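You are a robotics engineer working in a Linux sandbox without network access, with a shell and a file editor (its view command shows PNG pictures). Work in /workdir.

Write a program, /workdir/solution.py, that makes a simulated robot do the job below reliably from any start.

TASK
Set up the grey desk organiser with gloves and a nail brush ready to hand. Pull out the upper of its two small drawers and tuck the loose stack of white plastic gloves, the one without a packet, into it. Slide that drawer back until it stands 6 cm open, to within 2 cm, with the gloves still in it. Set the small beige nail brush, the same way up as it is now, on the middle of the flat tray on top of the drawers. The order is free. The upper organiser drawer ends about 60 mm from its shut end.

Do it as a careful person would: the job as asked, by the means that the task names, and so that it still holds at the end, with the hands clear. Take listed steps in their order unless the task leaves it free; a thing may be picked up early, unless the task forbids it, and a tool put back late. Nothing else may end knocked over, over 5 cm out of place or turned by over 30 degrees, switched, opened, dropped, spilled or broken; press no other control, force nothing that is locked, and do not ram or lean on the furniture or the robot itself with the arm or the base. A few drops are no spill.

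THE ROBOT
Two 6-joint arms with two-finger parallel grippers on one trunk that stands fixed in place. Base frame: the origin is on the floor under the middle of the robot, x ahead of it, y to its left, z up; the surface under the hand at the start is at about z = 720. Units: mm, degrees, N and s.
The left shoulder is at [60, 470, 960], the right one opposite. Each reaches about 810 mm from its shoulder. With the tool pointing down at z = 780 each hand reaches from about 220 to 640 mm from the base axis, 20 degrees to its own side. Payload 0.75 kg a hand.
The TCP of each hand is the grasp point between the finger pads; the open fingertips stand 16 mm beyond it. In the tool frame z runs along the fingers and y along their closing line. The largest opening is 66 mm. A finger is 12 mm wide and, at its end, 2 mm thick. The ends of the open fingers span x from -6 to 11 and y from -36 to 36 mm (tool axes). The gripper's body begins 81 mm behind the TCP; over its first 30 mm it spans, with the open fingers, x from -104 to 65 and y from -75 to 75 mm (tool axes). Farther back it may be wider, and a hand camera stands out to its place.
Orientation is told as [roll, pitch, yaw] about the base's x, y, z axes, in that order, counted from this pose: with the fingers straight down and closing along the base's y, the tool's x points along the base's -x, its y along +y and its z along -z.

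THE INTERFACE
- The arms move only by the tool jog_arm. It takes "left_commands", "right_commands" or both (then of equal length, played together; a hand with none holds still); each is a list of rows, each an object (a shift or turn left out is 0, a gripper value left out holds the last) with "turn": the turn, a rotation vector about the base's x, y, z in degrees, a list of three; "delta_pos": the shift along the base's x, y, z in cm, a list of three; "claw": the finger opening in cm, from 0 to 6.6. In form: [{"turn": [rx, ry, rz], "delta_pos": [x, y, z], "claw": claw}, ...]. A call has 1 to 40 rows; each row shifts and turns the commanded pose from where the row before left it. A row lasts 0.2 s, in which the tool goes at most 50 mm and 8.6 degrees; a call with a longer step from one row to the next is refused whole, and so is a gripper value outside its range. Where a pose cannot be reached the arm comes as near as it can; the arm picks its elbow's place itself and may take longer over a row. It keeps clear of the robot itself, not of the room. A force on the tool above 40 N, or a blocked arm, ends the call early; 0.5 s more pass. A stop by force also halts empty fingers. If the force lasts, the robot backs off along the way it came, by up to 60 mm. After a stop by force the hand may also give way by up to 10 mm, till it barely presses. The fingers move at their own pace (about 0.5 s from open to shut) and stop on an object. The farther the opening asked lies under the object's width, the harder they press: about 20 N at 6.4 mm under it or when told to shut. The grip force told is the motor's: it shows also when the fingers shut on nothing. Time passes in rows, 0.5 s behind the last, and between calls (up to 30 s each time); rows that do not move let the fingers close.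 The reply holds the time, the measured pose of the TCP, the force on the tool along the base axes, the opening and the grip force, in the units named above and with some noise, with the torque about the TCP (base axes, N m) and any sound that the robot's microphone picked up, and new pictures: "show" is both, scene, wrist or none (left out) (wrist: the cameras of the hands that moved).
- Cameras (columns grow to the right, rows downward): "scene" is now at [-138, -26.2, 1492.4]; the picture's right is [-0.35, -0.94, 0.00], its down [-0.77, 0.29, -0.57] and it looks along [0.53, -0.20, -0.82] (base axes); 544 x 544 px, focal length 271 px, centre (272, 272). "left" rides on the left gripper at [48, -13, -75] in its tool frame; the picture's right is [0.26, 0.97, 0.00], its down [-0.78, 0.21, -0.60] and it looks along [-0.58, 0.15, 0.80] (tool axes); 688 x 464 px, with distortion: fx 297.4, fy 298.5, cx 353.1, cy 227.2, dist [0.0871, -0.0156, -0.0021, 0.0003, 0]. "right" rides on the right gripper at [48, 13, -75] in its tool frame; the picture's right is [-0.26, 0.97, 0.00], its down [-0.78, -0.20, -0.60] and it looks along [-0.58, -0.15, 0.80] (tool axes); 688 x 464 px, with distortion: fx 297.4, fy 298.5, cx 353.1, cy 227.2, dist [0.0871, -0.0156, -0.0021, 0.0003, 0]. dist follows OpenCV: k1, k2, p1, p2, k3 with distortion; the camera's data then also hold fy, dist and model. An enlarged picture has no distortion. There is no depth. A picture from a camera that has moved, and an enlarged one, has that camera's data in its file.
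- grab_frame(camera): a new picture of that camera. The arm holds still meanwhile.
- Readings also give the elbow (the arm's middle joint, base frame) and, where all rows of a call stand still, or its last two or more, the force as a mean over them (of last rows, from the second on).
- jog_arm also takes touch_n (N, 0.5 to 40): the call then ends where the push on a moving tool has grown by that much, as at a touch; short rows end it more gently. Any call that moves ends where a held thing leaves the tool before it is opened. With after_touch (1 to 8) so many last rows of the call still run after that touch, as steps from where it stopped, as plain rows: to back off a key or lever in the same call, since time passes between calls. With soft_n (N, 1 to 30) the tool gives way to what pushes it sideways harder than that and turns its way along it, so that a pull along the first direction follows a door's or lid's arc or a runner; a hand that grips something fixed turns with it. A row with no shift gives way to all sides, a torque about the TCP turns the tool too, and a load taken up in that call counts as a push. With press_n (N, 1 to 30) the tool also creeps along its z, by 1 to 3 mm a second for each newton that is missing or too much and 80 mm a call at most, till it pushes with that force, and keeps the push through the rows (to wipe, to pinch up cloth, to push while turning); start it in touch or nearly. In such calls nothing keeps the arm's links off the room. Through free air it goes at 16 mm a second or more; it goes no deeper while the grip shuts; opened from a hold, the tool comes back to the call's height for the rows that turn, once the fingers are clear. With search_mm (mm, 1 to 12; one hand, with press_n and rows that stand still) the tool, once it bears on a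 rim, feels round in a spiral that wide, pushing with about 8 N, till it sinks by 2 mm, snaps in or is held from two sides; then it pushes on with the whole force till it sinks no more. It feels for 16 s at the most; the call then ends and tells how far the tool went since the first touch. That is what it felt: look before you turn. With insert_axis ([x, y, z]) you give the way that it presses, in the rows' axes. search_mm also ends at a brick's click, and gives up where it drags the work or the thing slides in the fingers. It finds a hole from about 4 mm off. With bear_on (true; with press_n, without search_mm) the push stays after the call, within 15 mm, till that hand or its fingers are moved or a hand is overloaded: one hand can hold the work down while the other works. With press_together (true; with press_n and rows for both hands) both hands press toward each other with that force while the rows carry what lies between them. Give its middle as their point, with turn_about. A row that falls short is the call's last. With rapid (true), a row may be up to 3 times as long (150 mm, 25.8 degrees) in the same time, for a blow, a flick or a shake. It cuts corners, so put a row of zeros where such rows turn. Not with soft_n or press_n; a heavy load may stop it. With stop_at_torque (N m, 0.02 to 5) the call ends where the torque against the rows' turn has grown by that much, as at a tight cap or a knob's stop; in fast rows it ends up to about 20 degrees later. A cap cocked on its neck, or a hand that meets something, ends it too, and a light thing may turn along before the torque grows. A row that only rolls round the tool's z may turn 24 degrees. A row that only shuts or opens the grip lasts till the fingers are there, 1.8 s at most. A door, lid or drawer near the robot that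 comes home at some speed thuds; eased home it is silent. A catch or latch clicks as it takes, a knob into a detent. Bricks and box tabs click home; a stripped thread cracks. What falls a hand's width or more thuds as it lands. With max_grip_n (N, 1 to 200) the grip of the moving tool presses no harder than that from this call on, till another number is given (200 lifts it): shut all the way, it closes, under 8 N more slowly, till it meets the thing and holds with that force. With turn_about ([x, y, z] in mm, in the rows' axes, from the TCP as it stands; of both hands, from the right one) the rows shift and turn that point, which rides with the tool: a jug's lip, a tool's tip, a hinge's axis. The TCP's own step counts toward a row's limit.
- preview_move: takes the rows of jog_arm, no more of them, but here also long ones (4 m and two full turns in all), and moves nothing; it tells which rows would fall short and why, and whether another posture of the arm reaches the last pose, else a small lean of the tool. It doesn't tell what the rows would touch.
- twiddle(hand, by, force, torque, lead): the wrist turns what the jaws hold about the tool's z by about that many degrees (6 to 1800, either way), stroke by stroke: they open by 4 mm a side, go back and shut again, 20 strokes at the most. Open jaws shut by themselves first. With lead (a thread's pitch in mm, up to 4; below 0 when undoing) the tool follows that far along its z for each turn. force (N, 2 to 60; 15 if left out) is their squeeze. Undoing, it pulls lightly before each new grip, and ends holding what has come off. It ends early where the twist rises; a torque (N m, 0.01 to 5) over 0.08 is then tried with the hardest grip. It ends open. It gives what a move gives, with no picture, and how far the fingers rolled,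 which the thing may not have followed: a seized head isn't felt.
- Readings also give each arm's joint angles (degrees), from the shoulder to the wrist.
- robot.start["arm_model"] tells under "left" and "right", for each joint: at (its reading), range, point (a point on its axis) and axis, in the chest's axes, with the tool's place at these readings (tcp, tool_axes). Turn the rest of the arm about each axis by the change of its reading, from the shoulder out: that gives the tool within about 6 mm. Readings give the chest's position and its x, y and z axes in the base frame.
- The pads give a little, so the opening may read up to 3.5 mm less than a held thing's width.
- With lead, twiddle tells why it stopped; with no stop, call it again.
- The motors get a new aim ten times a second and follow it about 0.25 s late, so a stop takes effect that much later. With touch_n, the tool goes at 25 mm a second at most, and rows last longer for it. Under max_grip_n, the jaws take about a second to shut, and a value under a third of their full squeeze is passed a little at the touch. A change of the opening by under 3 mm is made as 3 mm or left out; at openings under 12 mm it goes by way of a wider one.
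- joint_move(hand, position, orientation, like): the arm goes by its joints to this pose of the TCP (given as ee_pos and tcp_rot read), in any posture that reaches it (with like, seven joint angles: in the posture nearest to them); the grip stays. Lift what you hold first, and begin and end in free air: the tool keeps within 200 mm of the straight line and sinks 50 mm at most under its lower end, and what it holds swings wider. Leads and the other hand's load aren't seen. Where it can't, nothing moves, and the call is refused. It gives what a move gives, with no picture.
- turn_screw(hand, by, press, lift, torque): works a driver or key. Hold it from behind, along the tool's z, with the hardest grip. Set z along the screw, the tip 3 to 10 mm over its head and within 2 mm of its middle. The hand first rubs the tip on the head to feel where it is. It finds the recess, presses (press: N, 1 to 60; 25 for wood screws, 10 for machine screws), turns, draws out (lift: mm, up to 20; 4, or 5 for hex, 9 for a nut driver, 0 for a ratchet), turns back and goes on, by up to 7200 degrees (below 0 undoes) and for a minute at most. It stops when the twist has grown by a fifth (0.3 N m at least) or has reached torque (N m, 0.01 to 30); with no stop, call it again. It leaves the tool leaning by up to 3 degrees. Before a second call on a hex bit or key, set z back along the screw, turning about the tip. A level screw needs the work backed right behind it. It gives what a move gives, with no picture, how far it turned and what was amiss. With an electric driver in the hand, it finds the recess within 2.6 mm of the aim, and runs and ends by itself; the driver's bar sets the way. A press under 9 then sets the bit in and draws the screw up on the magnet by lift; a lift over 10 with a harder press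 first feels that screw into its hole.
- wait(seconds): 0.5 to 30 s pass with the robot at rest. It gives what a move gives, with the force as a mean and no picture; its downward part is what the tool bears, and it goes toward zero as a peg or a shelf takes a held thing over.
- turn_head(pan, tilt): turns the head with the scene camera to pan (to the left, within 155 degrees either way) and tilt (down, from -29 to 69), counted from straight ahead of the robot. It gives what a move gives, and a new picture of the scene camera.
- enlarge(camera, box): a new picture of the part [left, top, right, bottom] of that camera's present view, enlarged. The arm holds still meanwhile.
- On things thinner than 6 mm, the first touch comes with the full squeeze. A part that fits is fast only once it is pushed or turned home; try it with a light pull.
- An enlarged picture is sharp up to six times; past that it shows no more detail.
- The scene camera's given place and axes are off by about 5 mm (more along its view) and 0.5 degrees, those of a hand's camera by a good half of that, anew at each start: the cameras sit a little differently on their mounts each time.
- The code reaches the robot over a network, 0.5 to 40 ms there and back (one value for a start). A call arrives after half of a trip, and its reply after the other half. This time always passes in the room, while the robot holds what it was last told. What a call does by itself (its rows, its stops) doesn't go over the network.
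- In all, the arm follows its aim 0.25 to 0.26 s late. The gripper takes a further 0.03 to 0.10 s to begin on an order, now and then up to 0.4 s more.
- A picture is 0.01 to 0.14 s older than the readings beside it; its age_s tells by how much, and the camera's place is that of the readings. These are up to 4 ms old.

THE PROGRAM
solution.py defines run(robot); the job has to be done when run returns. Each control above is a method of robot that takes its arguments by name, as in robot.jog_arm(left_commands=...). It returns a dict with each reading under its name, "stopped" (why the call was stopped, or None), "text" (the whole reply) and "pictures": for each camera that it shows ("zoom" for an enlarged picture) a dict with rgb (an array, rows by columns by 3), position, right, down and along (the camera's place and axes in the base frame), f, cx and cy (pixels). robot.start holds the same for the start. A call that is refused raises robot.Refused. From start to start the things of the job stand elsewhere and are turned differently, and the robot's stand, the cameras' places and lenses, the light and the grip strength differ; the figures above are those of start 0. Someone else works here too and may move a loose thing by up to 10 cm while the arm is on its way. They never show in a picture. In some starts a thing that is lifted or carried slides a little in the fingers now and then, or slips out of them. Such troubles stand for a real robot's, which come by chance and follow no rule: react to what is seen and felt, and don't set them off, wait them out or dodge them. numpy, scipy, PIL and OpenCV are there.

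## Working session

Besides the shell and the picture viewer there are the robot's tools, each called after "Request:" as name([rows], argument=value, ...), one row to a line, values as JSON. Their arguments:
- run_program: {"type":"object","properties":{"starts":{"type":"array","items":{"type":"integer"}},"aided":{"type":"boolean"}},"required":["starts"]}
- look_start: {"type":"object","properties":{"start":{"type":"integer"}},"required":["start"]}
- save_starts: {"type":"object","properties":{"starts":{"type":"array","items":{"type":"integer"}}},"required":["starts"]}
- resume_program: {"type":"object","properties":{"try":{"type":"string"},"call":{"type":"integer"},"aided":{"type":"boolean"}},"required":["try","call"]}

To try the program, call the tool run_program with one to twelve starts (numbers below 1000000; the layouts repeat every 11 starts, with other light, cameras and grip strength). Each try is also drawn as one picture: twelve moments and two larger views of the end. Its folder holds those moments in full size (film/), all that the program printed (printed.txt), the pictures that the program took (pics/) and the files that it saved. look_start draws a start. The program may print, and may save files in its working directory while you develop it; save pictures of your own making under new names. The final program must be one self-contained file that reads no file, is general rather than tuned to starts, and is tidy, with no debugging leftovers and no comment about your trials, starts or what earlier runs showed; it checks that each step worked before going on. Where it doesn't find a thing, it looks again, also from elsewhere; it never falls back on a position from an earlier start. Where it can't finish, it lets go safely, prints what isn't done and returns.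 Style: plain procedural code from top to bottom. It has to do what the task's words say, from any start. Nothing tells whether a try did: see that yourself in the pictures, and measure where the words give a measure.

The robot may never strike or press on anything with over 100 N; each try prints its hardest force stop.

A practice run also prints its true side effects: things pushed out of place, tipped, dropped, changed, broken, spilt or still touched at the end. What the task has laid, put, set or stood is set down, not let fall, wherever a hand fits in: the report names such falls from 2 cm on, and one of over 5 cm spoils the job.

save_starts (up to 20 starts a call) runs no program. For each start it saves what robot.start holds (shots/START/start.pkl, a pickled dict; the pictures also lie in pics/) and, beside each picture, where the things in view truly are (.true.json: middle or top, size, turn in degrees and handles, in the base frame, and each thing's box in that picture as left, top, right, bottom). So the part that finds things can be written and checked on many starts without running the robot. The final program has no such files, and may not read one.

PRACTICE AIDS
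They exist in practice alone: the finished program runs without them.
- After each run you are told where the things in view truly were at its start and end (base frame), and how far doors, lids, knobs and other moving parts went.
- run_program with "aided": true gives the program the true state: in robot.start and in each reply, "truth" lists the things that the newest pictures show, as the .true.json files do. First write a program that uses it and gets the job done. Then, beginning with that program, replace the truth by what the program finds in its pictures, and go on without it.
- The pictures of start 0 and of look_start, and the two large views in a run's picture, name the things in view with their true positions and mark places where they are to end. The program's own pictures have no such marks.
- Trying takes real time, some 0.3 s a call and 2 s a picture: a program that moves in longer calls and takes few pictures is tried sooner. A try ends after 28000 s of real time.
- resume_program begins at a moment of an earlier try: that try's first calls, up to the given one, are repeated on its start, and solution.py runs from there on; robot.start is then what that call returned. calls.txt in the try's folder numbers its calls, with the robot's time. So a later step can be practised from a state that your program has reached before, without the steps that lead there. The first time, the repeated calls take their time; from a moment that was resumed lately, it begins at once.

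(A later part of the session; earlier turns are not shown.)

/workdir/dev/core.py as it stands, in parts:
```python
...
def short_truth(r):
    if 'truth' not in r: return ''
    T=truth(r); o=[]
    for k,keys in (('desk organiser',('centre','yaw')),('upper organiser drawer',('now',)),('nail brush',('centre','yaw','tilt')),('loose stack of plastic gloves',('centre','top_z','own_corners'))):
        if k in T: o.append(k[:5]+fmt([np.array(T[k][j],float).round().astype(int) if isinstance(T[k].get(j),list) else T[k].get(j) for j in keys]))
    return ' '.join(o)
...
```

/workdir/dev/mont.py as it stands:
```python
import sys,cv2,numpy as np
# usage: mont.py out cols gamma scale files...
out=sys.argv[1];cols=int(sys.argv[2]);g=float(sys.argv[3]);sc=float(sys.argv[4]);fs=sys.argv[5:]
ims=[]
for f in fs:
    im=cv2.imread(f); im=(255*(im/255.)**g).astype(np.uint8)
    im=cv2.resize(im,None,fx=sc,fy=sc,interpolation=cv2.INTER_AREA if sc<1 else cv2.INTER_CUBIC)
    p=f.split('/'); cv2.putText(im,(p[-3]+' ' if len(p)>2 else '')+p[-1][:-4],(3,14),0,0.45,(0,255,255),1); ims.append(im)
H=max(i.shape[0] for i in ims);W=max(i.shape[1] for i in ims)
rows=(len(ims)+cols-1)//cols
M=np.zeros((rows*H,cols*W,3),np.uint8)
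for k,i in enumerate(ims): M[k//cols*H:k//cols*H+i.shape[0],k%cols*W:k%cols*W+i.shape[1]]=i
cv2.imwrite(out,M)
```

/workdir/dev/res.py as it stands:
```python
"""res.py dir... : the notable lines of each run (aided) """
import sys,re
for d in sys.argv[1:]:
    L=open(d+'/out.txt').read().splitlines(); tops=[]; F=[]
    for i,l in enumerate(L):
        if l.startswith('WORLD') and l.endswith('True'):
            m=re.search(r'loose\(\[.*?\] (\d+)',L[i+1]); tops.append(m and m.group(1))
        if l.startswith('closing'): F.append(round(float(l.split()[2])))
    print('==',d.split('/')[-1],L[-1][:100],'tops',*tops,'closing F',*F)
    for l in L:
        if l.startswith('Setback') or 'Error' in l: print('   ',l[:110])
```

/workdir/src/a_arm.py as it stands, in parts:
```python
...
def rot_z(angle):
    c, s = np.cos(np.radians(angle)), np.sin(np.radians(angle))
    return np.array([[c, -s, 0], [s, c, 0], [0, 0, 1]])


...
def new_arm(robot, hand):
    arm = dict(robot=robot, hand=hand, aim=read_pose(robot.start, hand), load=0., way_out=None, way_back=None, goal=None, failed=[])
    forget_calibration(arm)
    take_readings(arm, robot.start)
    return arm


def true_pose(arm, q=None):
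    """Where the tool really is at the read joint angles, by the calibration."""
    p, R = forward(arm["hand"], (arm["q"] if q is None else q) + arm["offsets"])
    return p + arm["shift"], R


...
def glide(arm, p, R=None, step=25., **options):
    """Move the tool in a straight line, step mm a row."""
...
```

Request:
run_program(starts=[1067,1068,1069,1070,1071,1072,1073,1074,1075,1076,1077,1087], aided=true)

```text
start 1067: the program ran to its end; ended at 407 s after 276 calls; force stops 0; side effects: none; picture: runs/051_start1067/film.png
truly, at the start (base frame, mm): upper organiser drawer middle [545.0, -163.0, 789.0], slid to 0.0 (shut 0.0, open 145.0); loose stack of plastic gloves middle [279.0, -293.0, 723.0], its own corners [[222.0, -226.0, 722.0], [220.0, -359.0, 723.0], [359.0, -349.0, 723.0], [339.0, -218.0, 722.0]], 100% lying open; nail brush middle [415.0, 83.0, 737.0], turned 172.0 degrees; top tray of the organiser top [550.0, -163.0, 826.0], turned -90.0 degrees; lower organiser drawer middle [545.0, -163.0, 739.0], slid to 0.0 (shut 0.0, open 145.0); desk organiser middle [550.0, -251.0, 776.0], turned -90.0 degrees
truly, at the end (base frame, mm): upper organiser drawer middle [486.0, -161.0, 789.0], slid to 59.2 (shut 0.0, open 145.0); loose stack of plastic gloves middle [479.0, -143.0, 794.0], its own corners [[518.0, -186.0, 785.0], [542.0, -141.0, 788.0], [414.0, -112.0, 783.0], [438.0, -185.0, 784.0]], 64% lying open; upper drawer top [487.0, -161.0, 778.0], turned -94.0 degrees; nail brush middle [557.0, -167.0, 843.0], turned 177.0 degrees; top tray of the organiser top [550.0, -166.0, 826.0], turned -94.0 degrees
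truly, parts that move: upper organiser drawer slides from 0 (shut) to 145 (open) mm: 0 at the start, 0 to 144.5 on the way, 59.2 at the end; lower organiser drawer slides from 0 (shut) to 145 (open) mm: 0 at the start, 0 to 0.8 on the way, 0.8 at the end

start 1068: the program ran to its end; ended at 302 s after 230 calls; force stops 0; side effects: none; picture: runs/051_start1068/film.png
truly, at the start (base frame, mm): upper organiser drawer middle [642.0, 138.0, 789.0], slid to 0.0 (shut 0.0, open 145.0); loose stack of plastic gloves middle [329.0, -143.0, 723.0], its own corners [[272.0, -76.0, 722.0], [270.0, -209.0, 723.0], [409.0, -199.0, 723.0], [389.0, -68.0, 722.0]], 100% lying open; nail brush middle [365.0, 195.0, 737.0], turned -160.0 degrees; top tray of the organiser top [647.0, 138.0, 826.0], turned -90.0 degrees; packet of large gloves middle [511.0, 542.0, 723.0], its own corners [[397.0, 450.0, 721.0], [513.0, 455.0, 720.0], [513.0, 630.0, 720.0], [399.0, 634.0, 726.0]], 75% lying open; lower organiser drawer middle [642.0, 138.0, 739.0], slid to 0.0 (shut 0.0, open 145.0)
truly, at the end (base frame, mm): upper organiser drawer middle [580.0, 138.0, 789.0], slid to 62.5 (shut 0.0, open 145.0); loose stack of plastic gloves middle [561.0, 133.0, 792.0], its own corners [[552.0, 176.0, 783.0], [499.0, 94.0, 785.0], [633.0, 117.0, 782.0], [623.0, 157.0, 801.0]], 64% lying open; upper drawer top [581.0, 138.0, 778.0], turned -90.0 degrees; nail brush middle [651.0, 139.0, 843.0], turned -12.0 degrees; top tray of the organiser top [648.0, 138.0, 826.0], turned -90.0 degrees
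truly, parts that move: upper organiser drawer slides from 0 (shut) to 145 (open) mm: 0 at the start, 0 to 142.8 on the way, 62.5 at the end; lower organiser drawer slides from 0 (shut) to 145 (open) mm: 0 at the start, 0 to 0.1 on the way, 0.1 at the end

start 1069: the program ran to its end; ended at 233 s after 171 calls; force stops 0; side effects: none; picture: runs/051_start1069/film.png
truly, at the start (base frame, mm): upper organiser drawer middle [595.0, -122.0, 789.0], slid to 0.0 (shut 0.0, open 145.0); loose stack of plastic gloves middle [329.0, -293.0, 723.0], its own corners [[272.0, -226.0, 722.0], [270.0, -359.0, 723.0], [409.0, -349.0, 723.0], [389.0, -218.0, 722.0]], 100% lying open; nail brush middle [327.0, -42.0, 737.0], turned 59.0 degrees; top tray of the organiser top [600.0, -122.0, 826.0], turned -90.0 degrees; desk organiser middle [600.0, -210.0, 776.0], turned -90.0 degrees; lower organiser drawer middle [595.0, -122.0, 739.0], slid to 0.0 (shut 0.0, open 145.0)
truly, at the end (base frame, mm): upper organiser drawer middle [539.0, -122.0, 789.0], slid to 58.6 (shut 0.0, open 145.0); loose stack of plastic gloves middle [522.0, -132.0, 791.0], its own corners [[573.0, -77.0, 782.0], [586.0, -116.0, 786.0], [455.0, -116.0, 802.0], [457.0, -81.0, 783.0]], 79% lying open; upper drawer top [540.0, -122.0, 778.0], turned -90.0 degrees; nail brush middle [604.0, -120.0, 843.0], turned 0.0 degrees; top tray of the organiser top [602.0, -122.0, 826.0], turned -90.0 degrees
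truly, parts that move: upper organiser drawer slides from 0 (shut) to 145 (open) mm: 0 at the start, 0 to 145 on the way, 58.6 at the end; lower organiser drawer slides from 0 (shut) to 145 (open) mm: 0 at the start, 0 to 0.2 on the way, 0.2 at the end

start 1070: the program ran to its end; ended at 255 s after 181 calls; force stops 0; side effects: none; picture: runs/051_start1070/film.png
truly, at the start (base frame, mm): upper organiser drawer middle [545.0, -15.0, 789.0], slid to 0.0 (shut 0.0, open 145.0); loose stack of plastic gloves middle [279.0, -393.0, 723.0], its own corners [[222.0, -326.0, 722.0], [219.0, -459.0, 723.0], [359.0, -449.0, 723.0], [339.0, -318.0, 722.0]], 100% lying open; nail brush middle [245.0, 206.0, 737.0], turned -19.0 degrees; top tray of the organiser top [550.0, -15.0, 826.0], turned -90.0 degrees; lower organiser drawer middle [545.0, -15.0, 739.0], slid to 0.0 (shut 0.0, open 145.0); packet of large gloves middle [461.0, 292.0, 723.0], its own corners [[348.0, 199.0, 721.0], [463.0, 205.0, 720.0], [463.0, 380.0, 720.0], [349.0, 384.0, 726.0]], 75% lying open; desk organiser middle [550.0, -103.0, 776.0], turned -90.0 degrees
truly, at the end (base frame, mm): upper organiser drawer middle [485.0, -17.0, 789.0], slid to 60.5 (shut 0.0, open 145.0); loose stack of plastic gloves middle [473.0, -30.0, 791.0], its own corners [[515.0, 22.0, 782.0], [536.0, -6.0, 789.0], [402.0, -5.0, 787.0], [401.0, -3.0, 782.0]], 68% lying open; upper drawer top [486.0, -17.0, 778.0], turned -89.0 degrees; nail brush middle [553.0, -17.0, 843.0], turned 156.0 degrees; top tray of the organiser top [550.0, -16.0, 826.0], turned -89.0 degrees
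truly, parts that move: upper organiser drawer slides from 0 (shut) to 145 (open) mm: 0 at the start, 0 to 144.5 on the way, 60.5 at the end; lower organiser drawer slides from 0 (shut) to 145 (open) mm: 0 at the start, 0 to 0.1 on the way, 0.1 at the end

start 1071: the program ran to its end; ended at 338 s after 247 calls; force stops 0; side effects: none; picture: runs/051_start1071/film.png
truly, at the start (base frame, mm): upper organiser drawer middle [545.0, -211.0, 789.0], slid to 0.0 (shut 0.0, open 145.0); loose stack of plastic gloves middle [279.0, -393.0, 723.0], its own corners [[222.0, -326.0, 722.0], [220.0, -459.0, 723.0], [359.0, -449.0, 723.0], [339.0, -318.0, 722.0]], 100% lying open; nail brush middle [474.0, -49.0, 737.0], turned 95.0 degrees; top tray of the organiser top [550.0, -211.0, 826.0], turned -90.0 degrees; desk organiser middle [550.0, -299.0, 776.0], turned -90.0 degrees; lower organiser drawer middle [545.0, -211.0, 739.0], slid to 0.0 (shut 0.0, open 145.0); pen middle [538.0, -715.0, 725.0], turned -84.0 degrees; pen middle [568.0, -710.0, 725.0], turned -94.0 degrees; glue stick middle [650.0, -672.0, 768.0], turned -70.0 degrees
truly, at the end (base frame, mm): upper organiser drawer middle [485.0, -209.0, 789.0], slid to 58.6 (shut 0.0, open 145.0); loose stack of plastic gloves middle [471.0, -189.0, 792.0], its own corners [[419.0, -249.0, 782.0], [409.0, -170.0, 790.0], [548.0, -185.0, 793.0], [532.0, -254.0, 782.0]], 82% lying open; upper drawer top [486.0, -209.0, 778.0], turned -94.0 degrees; nail brush middle [553.0, -215.0, 843.0], turned -4.0 degrees; top tray of the organiser top [549.0, -213.0, 826.0], turned -94.0 degrees
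truly, parts that move: upper organiser drawer slides from 0 (shut) to 145 (open) mm: 0 at the start, 0 to 145 on the way, 58.6 at the end; lower organiser drawer slides from 0 (shut) to 145 (open) mm: 0 at the start, 0 to 0.4 on the way, 0.4 at the end

start 1072: the program ran to its end; ended at 229 s after 173 calls; force stops 0; side effects: none; picture: runs/051_start1072/film.png
truly, at the start (base frame, mm): upper organiser drawer middle [595.0, -189.0, 789.0], slid to 0.0 (shut 0.0, open 145.0); loose stack of plastic gloves middle [329.0, -393.0, 723.0], its own corners [[272.0, -326.0, 722.0], [270.0, -459.0, 723.0], [409.0, -449.0, 723.0], [389.0, -318.0, 722.0]], 100% lying open; nail brush middle [456.0, 75.0, 737.0], turned -81.0 degrees; top tray of the organiser top [600.0, -189.0, 826.0], turned -90.0 degrees; lower organiser drawer middle [595.0, -189.0, 739.0], slid to 0.0 (shut 0.0, open 145.0)
truly, at the end (base frame, mm): upper organiser drawer middle [535.0, -189.0, 789.0], slid to 59.0 (shut 0.0, open 145.0); loose stack of plastic gloves middle [525.0, -203.0, 792.0], its own corners [[574.0, -153.0, 790.0], [581.0, -176.0, 785.0], [451.0, -197.0, 795.0], [461.0, -153.0, 786.0]], 78% lying open; upper drawer top [536.0, -189.0, 778.0], turned -90.0 degrees; nail brush middle [604.0, -188.0, 843.0], turned 180.0 degrees; top tray of the organiser top [599.0, -189.0, 826.0], turned -90.0 degrees
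truly, parts that move: upper organiser drawer slides from 0 (shut) to 145 (open) mm: 0 at the start, 0 to 145 on the way, 59 at the end; lower organiser drawer slides from 0 (shut) to 145 (open) mm: 0 at the start, 0 to 0.1 on the way, 0.1 at the end

start 1073: the program ran to its end; ended at 284 s after 210 calls; force stops 0; side effects: none; picture: runs/051_start1073/film.png
truly, at the start (base frame, mm): upper organiser drawer middle [578.0, -525.0, 789.0], slid to 0.0 (shut 0.0, open 145.0); loose stack of plastic gloves middle [132.0, -475.0, 723.0], its own corners [[139.0, -388.0, 722.0], [43.0, -479.0, 723.0], [149.0, -571.0, 723.0], [227.0, -465.0, 722.0]], 100% lying open; nail brush middle [426.0, -303.0, 737.0], turned 138.0 degrees; top tray of the organiser top [582.0, -528.0, 826.0], turned -135.0 degrees; glue stick middle [197.0, -935.0, 768.0], turned -115.0 degrees; pen middle [112.0, -904.0, 725.0], turned -139.0 degrees; pen middle [87.0, -886.0, 725.0], turned -129.0 degrees; marker pen middle [129.0, -936.0, 729.0], turned -132.0 degrees; lid middle [223.0, -1064.0, 810.0], turned -175.0 degrees; antiseptic tube middle [173.0, -1029.0, 776.0], turned -165.0 degrees; eraser middle [141.0, -983.0, 726.0], turned -143.0 degrees; pill bottle middle [223.0, -1064.0, 768.0], turned -175.0 degrees
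truly, at the end (base frame, mm): upper organiser drawer middle [536.0, -484.0, 789.0], slid to 59.0 (shut 0.0, open 145.0); loose stack of plastic gloves middle [539.0, -468.0, 793.0], its own corners [[580.0, -466.0, 782.0], [467.0, -443.0, 782.0], [557.0, -537.0, 782.0], [609.0, -495.0, 782.0]], 66% lying open; upper drawer top [537.0, -484.0, 778.0], turned -135.0 degrees; nail brush middle [580.0, -527.0, 843.0], turned 135.0 degrees; top tray of the organiser top [582.0, -529.0, 826.0], turned -135.0 degrees
truly, parts that move: upper organiser drawer slides from 0 (shut) to 145 (open) mm: 0 at the start, 0 to 145 on the way, 59 at the end; lower organiser drawer slides from 0 (shut) to 145 (open) mm: 0 at the start, 0 to 0.1 on the way, 0.1 at the end

start 1074: the program ran to its end; ended at 352 s after 264 calls; force stops 0; side effects: none; picture: runs/051_start1074/film.png
truly, at the start (base frame, mm): upper organiser drawer middle [651.0, 138.0, 789.0], slid to 0.0 (shut 0.0, open 145.0); loose stack of plastic gloves middle [329.0, -143.0, 723.0], its own corners [[272.0, -76.0, 722.0], [270.0, -209.0, 723.0], [409.0, -199.0, 723.0], [389.0, -68.0, 722.0]], 100% lying open; nail brush middle [581.0, 253.0, 737.0], turned 22.0 degrees; top tray of the organiser top [656.0, 138.0, 826.0], turned -90.0 degrees
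truly, at the end (base frame, mm): upper organiser drawer middle [586.0, 138.0, 789.0], slid to 65.1 (shut 0.0, open 145.0); loose stack of plastic gloves middle [563.0, 129.0, 789.0], its own corners [[520.0, 179.0, 782.0], [502.0, 125.0, 790.0], [635.0, 141.0, 785.0], [592.0, 183.0, 782.0]], 74% lying open; upper drawer top [587.0, 138.0, 778.0], turned -90.0 degrees; nail brush middle [659.0, 139.0, 843.0], turned 0.0 degrees; top tray of the organiser top [656.0, 138.0, 826.0], turned -90.0 degrees
truly, parts that move: upper organiser drawer slides from 0 (shut) to 145 (open) mm: 0 at the start, 0 to 145 on the way, 65.1 at the end; lower organiser drawer slides from 0 (shut) to 145 (open) mm: 0 at the start, 0 to 0.2 on the way, 0.2 at the end

start 1075: the program ran to its end; ended at 236 s after 167 calls; force stops 0; side effects: none; picture: runs/051_start1075/film.png
truly, at the start (base frame, mm): upper organiser drawer middle [545.0, -139.0, 789.0], slid to 0.0 (shut 0.0, open 145.0); loose stack of plastic gloves middle [279.0, -343.0, 723.0], its own corners [[222.0, -276.0, 722.0], [220.0, -409.0, 723.0], [359.0, -399.0, 723.0], [339.0, -268.0, 722.0]], 100% lying open; nail brush middle [275.0, -73.0, 737.0], turned -4.0 degrees; top tray of the organiser top [550.0, -139.0, 826.0], turned -90.0 degrees; lower organiser drawer middle [545.0, -139.0, 739.0], slid to 0.0 (shut 0.0, open 145.0); desk organiser middle [550.0, -227.0, 776.0], turned -90.0 degrees
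truly, at the end (base frame, mm): upper organiser drawer middle [486.0, -139.0, 789.0], slid to 59.7 (shut 0.0, open 145.0); loose stack of plastic gloves middle [477.0, -152.0, 795.0], its own corners [[538.0, -159.0, 782.0], [498.0, -99.0, 782.0], [403.0, -158.0, 782.0], [438.0, -149.0, 782.0]], 57% lying open; upper drawer top [487.0, -139.0, 778.0], turned -90.0 degrees; nail brush middle [555.0, -139.0, 843.0], turned -168.0 degrees; top tray of the organiser top [551.0, -139.0, 826.0], turned -90.0 degrees
truly, parts that move: upper organiser drawer slides from 0 (shut) to 145 (open) mm: 0 at the start, 0 to 143.7 on the way, 59.7 at the end; lower organiser drawer slides from 0 (shut) to 145 (open) mm: 0 at the start, 0 to 0.2 on the way, 0.2 at the end

start 1076: the program ran to its end; ended at 295 s after 222 calls; force stops 0; side effects: none; picture: runs/051_start1076/film.png
truly, at the start (base frame, mm): upper organiser drawer middle [545.0, 44.0, 789.0], slid to 0.0 (shut 0.0, open 145.0); loose stack of plastic gloves middle [279.0, -293.0, 723.0], its own corners [[222.0, -226.0, 722.0], [220.0, -359.0, 723.0], [359.0, -349.0, 723.0], [339.0, -218.0, 722.0]], 100% lying open; nail brush middle [269.0, 247.0, 737.0], turned 175.0 degrees; top tray of the organiser top [550.0, 44.0, 826.0], turned -90.0 degrees; lower organiser drawer middle [545.0, 44.0, 739.0], slid to 0.0 (shut 0.0, open 145.0); desk organiser middle [550.0, -44.0, 776.0], turned -90.0 degrees; packet of large gloves middle [461.0, 392.0, 723.0], its own corners [[347.0, 300.0, 721.0], [463.0, 305.0, 720.0], [463.0, 480.0, 720.0], [349.0, 484.0, 726.0]], 75% lying open
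truly, at the end (base frame, mm): upper organiser drawer middle [483.0, 37.0, 789.0], slid to 61.2 (shut 0.0, open 145.0); loose stack of plastic gloves middle [471.0, 29.0, 791.0], its own corners [[530.0, 0.0, 782.0], [530.0, 37.0, 800.0], [400.0, 33.0, 800.0], [413.0, -3.0, 782.0]], 68% lying open; upper drawer top [484.0, 37.0, 778.0], turned -87.0 degrees; nail brush middle [549.0, 38.0, 843.0], turned -9.0 degrees; top tray of the organiser top [549.0, 40.0, 826.0], turned -87.0 degrees
truly, parts that move: upper organiser drawer slides from 0 (shut) to 145 (open) mm: 0 at the start, 0 to 144.7 on the way, 61.2 at the end; lower organiser drawer slides from 0 (shut) to 145 (open) mm: 0 at the start, 0 to 0.3 on the way, 0.3 at the end

start 1077: the program ran to its end; ended at 244 s after 178 calls; force stops 0; side effects: none; picture: runs/051_start1077/film.png
truly, at the start (base frame, mm): upper organiser drawer middle [545.0, -17.0, 789.0], slid to 0.0 (shut 0.0, open 145.0); loose stack of plastic gloves middle [279.0, -343.0, 723.0], its own corners [[222.0, -276.0, 722.0], [220.0, -409.0, 723.0], [359.0, -399.0, 723.0], [339.0, -268.0, 722.0]], 100% lying open; upper drawer top [546.0, -17.0, 778.0], turned -90.0 degrees; nail brush middle [240.0, 20.0, 737.0], turned 154.0 degrees; top tray of the organiser top [550.0, -17.0, 826.0], turned -90.0 degrees; lower organiser drawer middle [545.0, -17.0, 739.0], slid to 0.0 (shut 0.0, open 145.0); desk organiser middle [550.0, -105.0, 776.0], turned -90.0 degrees; packet of large gloves middle [461.0, 342.0, 723.0], its own corners [[347.0, 250.0, 721.0], [463.0, 255.0, 720.0], [463.0, 430.0, 720.0], [349.0, 434.0, 726.0]], 75% lying open
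truly, at the end (base frame, mm): upper organiser drawer middle [489.0, -18.0, 789.0], slid to 57.0 (shut 0.0, open 145.0); loose stack of plastic gloves middle [483.0, -25.0, 794.0], its own corners [[518.0, 1.0, 781.0], [529.0, 1.0, 785.0], [405.0, -4.0, 782.0], [444.0, 16.0, 782.0]], 63% lying open; upper drawer top [490.0, -18.0, 778.0], turned -90.0 degrees; nail brush middle [553.0, -15.0, 843.0], turned 13.0 degrees; top tray of the organiser top [551.0, -17.0, 826.0], turned -90.0 degrees
truly, parts that move: upper organiser drawer slides from 0 (shut) to 145 (open) mm: 0 at the start, 0 to 143 on the way, 57 at the end; lower organiser drawer slides from 0 (shut) to 145 (open) mm: 0 at the start, 0 to 0.1 on the way, 0.1 at the end

start 1087: the program ran to its end; ended at 259 s after 186 calls; force stops 0; side effects: none; picture: runs/051_start1087/film.png
truly, at the start (base frame, mm): upper organiser drawer middle [545.0, 44.0, 789.0], slid to 0.0 (shut 0.0, open 145.0); loose stack of plastic gloves middle [279.0, -293.0, 723.0], its own corners [[222.0, -226.0, 722.0], [220.0, -359.0, 723.0], [359.0, -349.0, 723.0], [339.0, -218.0, 722.0]], 100% lying open; nail brush middle [269.0, 247.0, 737.0], turned 175.0 degrees; top tray of the organiser top [550.0, 44.0, 826.0], turned -90.0 degrees; desk organiser middle [550.0, -44.0, 776.0], turned -90.0 degrees; lower organiser drawer middle [545.0, 44.0, 739.0], slid to 0.0 (shut 0.0, open 145.0)
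truly, at the end (base frame, mm): upper organiser drawer middle [482.0, 38.0, 789.0], slid to 63.9 (shut 0.0, open 145.0); loose stack of plastic gloves middle [474.0, 32.0, 790.0], its own corners [[524.0, 84.0, 784.0], [518.0, 72.0, 785.0], [399.0, 18.0, 783.0], [408.0, 79.0, 782.0]], 80% lying open; upper drawer top [483.0, 38.0, 778.0], turned -88.0 degrees; nail brush middle [550.0, 40.0, 843.0], turned -10.0 degrees; top tray of the organiser top [551.0, 41.0, 826.0], turned -88.0 degrees
truly, parts that move: upper organiser drawer slides from 0 (shut) to 145 (open) mm: 0 at the start, 0 to 145 on the way, 63.9 at the end; lower organiser drawer slides from 0 (shut) to 145 (open) mm: 0 at the start, 0 to 0.6 on the way, 0.6 at the end
```

```bash
cd /workdir && python dev/res.py runs/051_*; python dev/pinchstats.py runs/051_*
```

```text
== 051_start1067 Done. tops 832 826 830 830 830 closing F 11
== 051_start1068 Done. tops 818 818 closing F 9 11
== 051_start1069 Done. tops 816 816 closing F 13
== 051_start1070 Done. tops 816 816 closing F 10
== 051_start1071 Done. tops 827 833 821 823 823 closing F 14 12
    Setback: the fingers caught only the gloves' upper half
== 051_start1072 Done. tops 822 822 closing F 16
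== 051_start1073 Done. tops 816 816 closing F 5 5 8
    Setback: the right arm was stopped: stopped in row 7 (right hand): the held thing left the tool; the commanded
== 051_start1074 Done. tops 811 809 closing F 11 8
    Setback: the left arm was stopped: stopped in row 6 (left hand): the held thing left the tool; the commanded p
== 051_start1075 Done. tops 821 821 closing F 12
== 051_start1076 Done. tops 823 823 closing F 12
    Setback: the fingers missed the drawer's lip
== 051_start1077 Done. tops 821 821 closing F 12
== 051_start1087 Done. tops 817 817 closing F 14
051_start1067 right 12 180 F[11] w 9.00 top 754 | w 5.50 hang 149 END top 832 low 782
051_start1068 left 12 0 F[11] w 7.00 top 759 | w 4.60 hang 73 END top 818 low 782
051_start1069 right 12 180 F[13] w 7.80 top 748 | w 4.60 hang 103 END top 816 low 782
051_start1070 right 12 180 F[10] w 6.80 top 753 | w 5.50 hang 103 END top 816 low 782
051_start1071 right 12 180 F[14] w 11.10 top 744 Setback: the fingers caught only the gloves' upper half END top 742 low 722
051_start1071 right 12 0 F[12] w 7.30 top 750 | w 5.70 hang 139 END top 827 low 743
051_start1072 right 12 180 F[16] w 8.40 top 746 | w 3.40 hang 146 END top 822 low 785
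051_start1073 right 12 0 F[8] w 7.10 top 759 | w 6.90 hang 90 END top 816 low 782
051_start1074 left 24 0 F[8] w 7.00 top 778 | w 6.60 hang 72 END top 811 low 782
051_start1075 right 12 180 F[12] w 8.40 top 746 | w 6.10 hang 91 END top 821 low 782
051_start1076 right 12 180 F[12] w 9.00 top 764 | w 5.40 hang 149 END top 823 low 782
051_start1077 right 12 180 F[12] w 8.30 top 758 | w 5.30 hang 93 END top 821 low 782
051_start1087 right 12 180 F[14] w 7.90 top 748 | w 5.70 hang 92 END top 817 low 782
```

```bash
cd /workdir && grep -A14 "^tuck plan" runs/051_start1076/out.txt | cut -c1-230; n=$(grep -n grab_frame runs/051_start1076/calls.txt | tail -6 | head -1 | cut -d: -f1); sed -n "$((n-1)),$((n+22))p" runs/051_start1076/calls.txt | tr '\n' ';'; ls runs/051_start1076/pics/*right.png | tail -6
```

```text
tuck plan 2.81 right 12 180 [-0.21,-0.01,-0.98] [-0.04,1.,0.]
gloves from hand ([299.5,-286.4,723.] 18325.00 93.24) [305.1,-288.4,723.]
gloves fill 66334 0.98 0.96
press 3.63 -0.20
press 2.05 2.60
press 1.65 10.60
pressed 1.36 15.80
closing 9.00 12.20 1.85
pinched tip [304.6,-306.7,724.8] w 9.00 F [-3.1,-3.4,19.7] q [30.,26.,127.,7.,40.,17.]
    T desk ([552,-44,776] -90.00) upper(143.90) nail ([552,42,843] -13.00 0) loose([285,-292,728] 764.00 [224,-241,722,228,-335,736,361,-326,729,334,-226,722])
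level way 30
over tip [403.6,42.,943.7] w 5.40 F [6.5,8.7,-4.4] q [57.,35.,61.,-1.,63.,-124.]
    T desk ([552,-44,776] -90.00) upper(143.90) nail ([552,42,843] -13.00 0) loose([393,34,897] 971.00 [461,29,814,444,25,944,321,28,920,347,45,795])
organiser share 75 0.95
organiser share 131 1.00
172 224.3 s wait;173 224.3 s grab_frame;174 225.7 s jog_arm;175 226.4 s jog_arm;176 227.4 s wait;177 227.4 s grab_frame;178 228.3 s jog_arm;179 229.4 s jog_arm;180 230.6 s jog_arm;181 231.9 s jog_arm;182 232.6 s jog_arm;183 233.3 s jog_arm;184 234.1 s jog_arm;185 234.8 s jog_arm;186 236.9 s jog_arm;187 236.9 s grab_frame;188 239.8 s jog_arm;189 246.4 s jog_arm;190 247.1 s jog_arm;191 247.8 s jog_arm;192 247.8 s grab_frame;193 247.9 s enlarge;194 252.3 s jog_arm;195 253.2 s jog_arm;runs/051_start1076/pics/165_right.png
runs/051_start1076/pics/200_right.png
runs/051_start1076/pics/205_right.png
runs/051_start1076/pics/215_right.png
runs/051_start1076/pics/221_right.png
runs/051_start1076/pics/226_right.png
```

```bash
cd /workdir && cat > solution.py <<'EOF'
import sys; sys.path.insert(0,'/workdir/dev')
import core
from core import *
def run(robot):
    r=robot.start
    print('w',r['right_gripper_width'],r['right_gripper_force'],r['right_ee_pos'],r['right_tcp_rot'])
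    for k in range(8):
        r=robot.wait(seconds=1); r2=robot.grab_frame(camera='right'); print(r['time'],r['right_gripper_width'],short_truth(r2).split('loose')[-1])
EOF
python dev/mont.py /tmp/m.png 3 0.7 0.6 runs/051_start1076/pics/22[16]_right.png runs/051_start1076/pics/227_zoom.png
```

```text
[ WARN:0@0.130] global loadsave.cpp:275 findDecoder imread_('runs/051_start1076/pics/227_zoom.png'): can't open/read file: check file path/integrity
Traceback (most recent call last):
  File "/workdir/dev/mont.py", line 6, in <module>
    im=cv2.imread(f); im=(255*(im/255.)**g).astype(np.uint8)
                               ~~^~~~~
TypeError: unsupported operand type(s) for /: 'NoneType' and 'float'
```

Request:
resume_program(try="051_start1076", call=188, aided=true)

```text
start 1076: the program ran to its end; ended at 252 s after 16 calls; force stops 0; side effects: spare gloves is still touched; picture: runs/052_start1076/film.png
truly, at the start (base frame, mm): upper organiser drawer middle [545.0, 44.0, 789.0], slid to 0.0 (shut 0.0, open 145.0); loose stack of plastic gloves middle [279.0, -293.0, 723.0], its own corners [[222.0, -226.0, 722.0], [220.0, -359.0, 723.0], [359.0, -349.0, 723.0], [339.0, -218.0, 722.0]], 100% lying open; nail brush middle [269.0, 247.0, 737.0], turned 175.0 degrees; top tray of the organiser top [550.0, 44.0, 826.0], turned -90.0 degrees; lower organiser drawer middle [545.0, 44.0, 739.0], slid to 0.0 (shut 0.0, open 145.0); desk organiser middle [550.0, -44.0, 776.0], turned -90.0 degrees; packet of large gloves middle [461.0, 392.0, 723.0], its own corners [[347.0, 300.0, 721.0], [463.0, 305.0, 720.0], [463.0, 480.0, 720.0], [349.0, 484.0, 726.0]], 75% lying open
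truly, at the end (base frame, mm): upper organiser drawer middle [404.0, 45.0, 789.0], slid to 143.9 (shut 0.0, open 145.0); loose stack of plastic gloves middle [284.0, -314.0, 828.0], its own corners [[226.0, -345.0, 772.0], [226.0, -331.0, 858.0], [354.0, -339.0, 841.0], [321.0, -290.0, 752.0]], 48% lying open; upper drawer top [405.0, 44.0, 778.0], turned -90.0 degrees; nail brush middle [552.0, 42.0, 843.0], turned -13.0 degrees; top tray of the organiser top [553.0, 44.0, 826.0], turned -90.0 degrees; desk organiser middle [552.0, -44.0, 776.0], turned -90.0 degrees; pen middle [538.0, -615.0, 725.0], turned -84.0 degrees; pen middle [568.0, -610.0, 725.0], turned -94.0 degrees
truly, parts that move: upper organiser drawer slides from 0 (shut) to 145 (open) mm: 0 at the start, 0 to 143.9 on the way, 143.9 at the end; lower organiser drawer slides from 0 (shut) to 145 (open) mm: 0 at the start, 0 to 0.2 on the way, 0.2 at the end
w 8.7 33.6 [292.9, -320.3, 856.9] [-1.8, 13.4, 6.4]
241.4 8.7 ([283,-307,829] 871.00 [224,-307,763,224,-331,857,356,-334,842,325,-290,752])
242.9 8.7 ([284,-311,826] 872.00 [231,-313,760,225,-330,858,355,-336,843,326,-297,751])
244.4 8.7 ([284,-312,826] 872.00 [229,-324,762,225,-329,858,354,-338,842,325,-296,751])
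246.0 8.7 ([284,-312,828] 873.00 [226,-325,764,225,-330,858,355,-338,842,328,-297,752])
247.5 8.7 ([285,-312,826] 873.00 [236,-309,759,226,-330,858,354,-341,841,328,-301,752])
249.0 8.7 ([284,-314,827] 873.00 [231,-333,764,226,-329,858,354,-340,841,327,-302,752])
250.6 8.7 ([284,-309,827] 874.00 [230,-316,762,226,-331,858,355,-339,842,318,-281,754])
252.1 8.7 ([284,-314,828] 874.00 [226,-345,772,226,-331,858,354,-339,841,321,-290,752])
```

View /tmp/m.png

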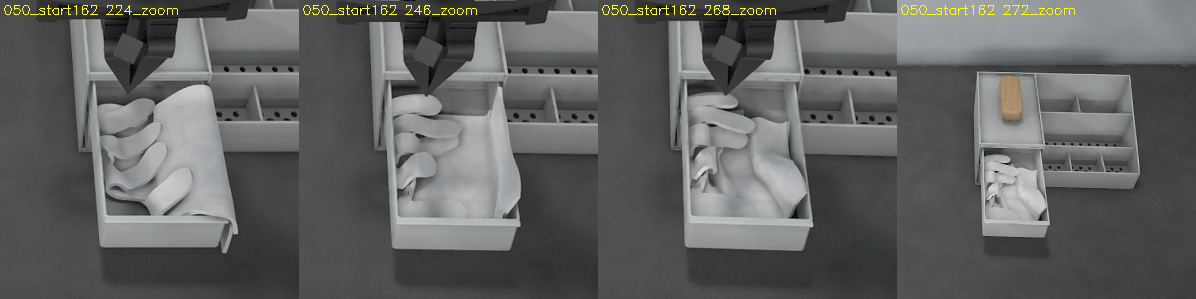

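```bash
cd /workdir && cat > solution.py <<'EOF'
import sys; sys.path.insert(0,'/workdir/dev')
import core
from core import *
def run(robot):
    arm=new_arm(robot,'right'); p,R=true_pose(arm)
    def show(t):
        r=robot.grab_frame(camera='right'); print(t,r['time'],r['right_gripper_width'],true_pose(arm)[0].round(),short_truth(r).split('loose')[-1])
    glide(arm,p+130*UP,R,20); show('up')
    glide(arm,p+130*UP+[80,200,0],R,20); show('side')
    glide(arm,p+130*UP+[60,0,0],R,20); show('back')
    for k in range(1,5):
        glide(arm,p+130*UP+[60,0,0],rot_z(45*k)@R,20); show('turn')
EOF
```

```text
(no output)
```

Request:
resume_program(try="051_start1076", call=188, aided=true)

```text
start 1076: the program crashed; ended at 242 s after 2 calls; force stops 0; side effects: spare gloves is still touched; picture: runs/053_start1076/film.png
truly, at the start (base frame, mm): upper organiser drawer middle [545.0, 44.0, 789.0], slid to 0.0 (shut 0.0, open 145.0); loose stack of plastic gloves middle [279.0, -293.0, 723.0], its own corners [[222.0, -226.0, 722.0], [220.0, -359.0, 723.0], [359.0, -349.0, 723.0], [339.0, -218.0, 722.0]], 100% lying open; nail brush middle [269.0, 247.0, 737.0], turned 175.0 degrees; top tray of the organiser top [550.0, 44.0, 826.0], turned -90.0 degrees; lower organiser drawer middle [545.0, 44.0, 739.0], slid to 0.0 (shut 0.0, open 145.0); desk organiser middle [550.0, -44.0, 776.0], turned -90.0 degrees; packet of large gloves middle [461.0, 392.0, 723.0], its own corners [[347.0, 300.0, 721.0], [463.0, 305.0, 720.0], [463.0, 480.0, 720.0], [349.0, 484.0, 726.0]], 75% lying open
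truly, at the end (base frame, mm): upper organiser drawer middle [404.0, 45.0, 789.0], slid to 143.9 (shut 0.0, open 145.0); loose stack of plastic gloves middle [286.0, -308.0, 967.0], its own corners [[234.0, -317.0, 901.0], [229.0, -328.0, 998.0], [360.0, -329.0, 984.0], [329.0, -285.0, 894.0]], 45% lying open; upper drawer top [405.0, 44.0, 778.0], turned -90.0 degrees; nail brush middle [552.0, 42.0, 843.0], turned -13.0 degrees; top tray of the organiser top [553.0, 44.0, 826.0], turned -90.0 degrees
truly, parts that move: upper organiser drawer slides from 0 (shut) to 145 (open) mm: 0 at the start, 0 to 143.9 on the way, 143.9 at the end; lower organiser drawer slides from 0 (shut) to 145 (open) mm: 0 at the start, 0 to 0 on the way, 0 at the end
Traceback (most recent call last):
  File "solution.py", line 8, in run
    glide(arm,p+130*UP,R,20); show('up')
                              ~~~~^^^^^^
  File "solution.py", line 7, in show
    r=robot.grab_frame(camera='right'); print(t,r['time'],r['right_gripper_width'],true_pose(arm)[0].round(),short_truth(r).split('loose')[-1])
                                                ~^^^^^^^^
KeyError: 'time'
```

```bash
cd /workdir && sed -i "s/print(t,r\['time'\],r\['right_gripper_width'\]/print(t,arm['width']/" solution.py
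```

```text
(no output)
```

Request:
resume_program(try="051_start1076", call=188, aided=true)

```text
start 1076: the program ran to its end; ended at 256 s after 14 calls; force stops 0; side effects: spare gloves is still touched; picture: runs/054_start1076/film.png
truly, at the start (base frame, mm): upper organiser drawer middle [545.0, 44.0, 789.0], slid to 0.0 (shut 0.0, open 145.0); loose stack of plastic gloves middle [279.0, -293.0, 723.0], its own corners [[222.0, -226.0, 722.0], [220.0, -359.0, 723.0], [359.0, -349.0, 723.0], [339.0, -218.0, 722.0]], 100% lying open; nail brush middle [269.0, 247.0, 737.0], turned 175.0 degrees; top tray of the organiser top [550.0, 44.0, 826.0], turned -90.0 degrees; lower organiser drawer middle [545.0, 44.0, 739.0], slid to 0.0 (shut 0.0, open 145.0); desk organiser middle [550.0, -44.0, 776.0], turned -90.0 degrees; packet of large gloves middle [461.0, 392.0, 723.0], its own corners [[347.0, 300.0, 721.0], [463.0, 305.0, 720.0], [463.0, 480.0, 720.0], [349.0, 484.0, 726.0]], 75% lying open
truly, at the end (base frame, mm): upper organiser drawer middle [404.0, 45.0, 789.0], slid to 143.9 (shut 0.0, open 145.0); loose stack of plastic gloves middle [368.0, -313.0, 966.0], its own corners [[421.0, -317.0, 902.0], [419.0, -285.0, 1000.0], [292.0, -290.0, 972.0], [339.0, -328.0, 888.0]], 44% lying open; upper drawer top [405.0, 44.0, 778.0], turned -90.0 degrees; nail brush middle [552.0, 42.0, 843.0], turned -13.0 degrees; top tray of the organiser top [553.0, 44.0, 826.0], turned -90.0 degrees; desk organiser middle [552.0, -44.0, 776.0], turned -90.0 degrees
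truly, parts that move: upper organiser drawer slides from 0 (shut) to 145 (open) mm: 0 at the start, 0 to 143.9 on the way, 143.9 at the end; lower organiser drawer slides from 0 (shut) to 145 (open) mm: 0 at the start, 0 to 0.2 on the way, 0.2 at the end
up 8.7 [ 298. -318.  998.] ([286,-307,967] 1013.00 [233,-318,902,229,-328,998,359,-332,984,329,-286,894])
side 8.7 [ 377. -117. 1000.] ([365,-107,969] 1016.00 [311,-112,903,307,-129,999,436,-135,984,404,-79,896])
back 8.7 [ 358. -316.  999.] ([349,-308,966] 1014.00 [306,-304,898,290,-328,996,418,-337,983,385,-276,895])
turn 8.4 [ 359. -316.  998.] ([349,-313,964] 1012.00 [316,-350,896,323,-371,993,419,-284,979,361,-265,893])
turn 8.1 [ 359. -317.  998.] ([352,-318,964] 1013.00 [352,-366,895,379,-376,993,378,-246,979,332,-278,891])
turn 8.1 [ 359. -316.  998.] ([361,-318,964] 1014.00 [395,-353,897,418,-336,997,327,-247,976,321,-307,889])
turn 7.8 [ 359. -317.  998.] ([368,-313,966] 1016.00 [421,-317,902,419,-285,1000,292,-290,972,339,-328,888])
```

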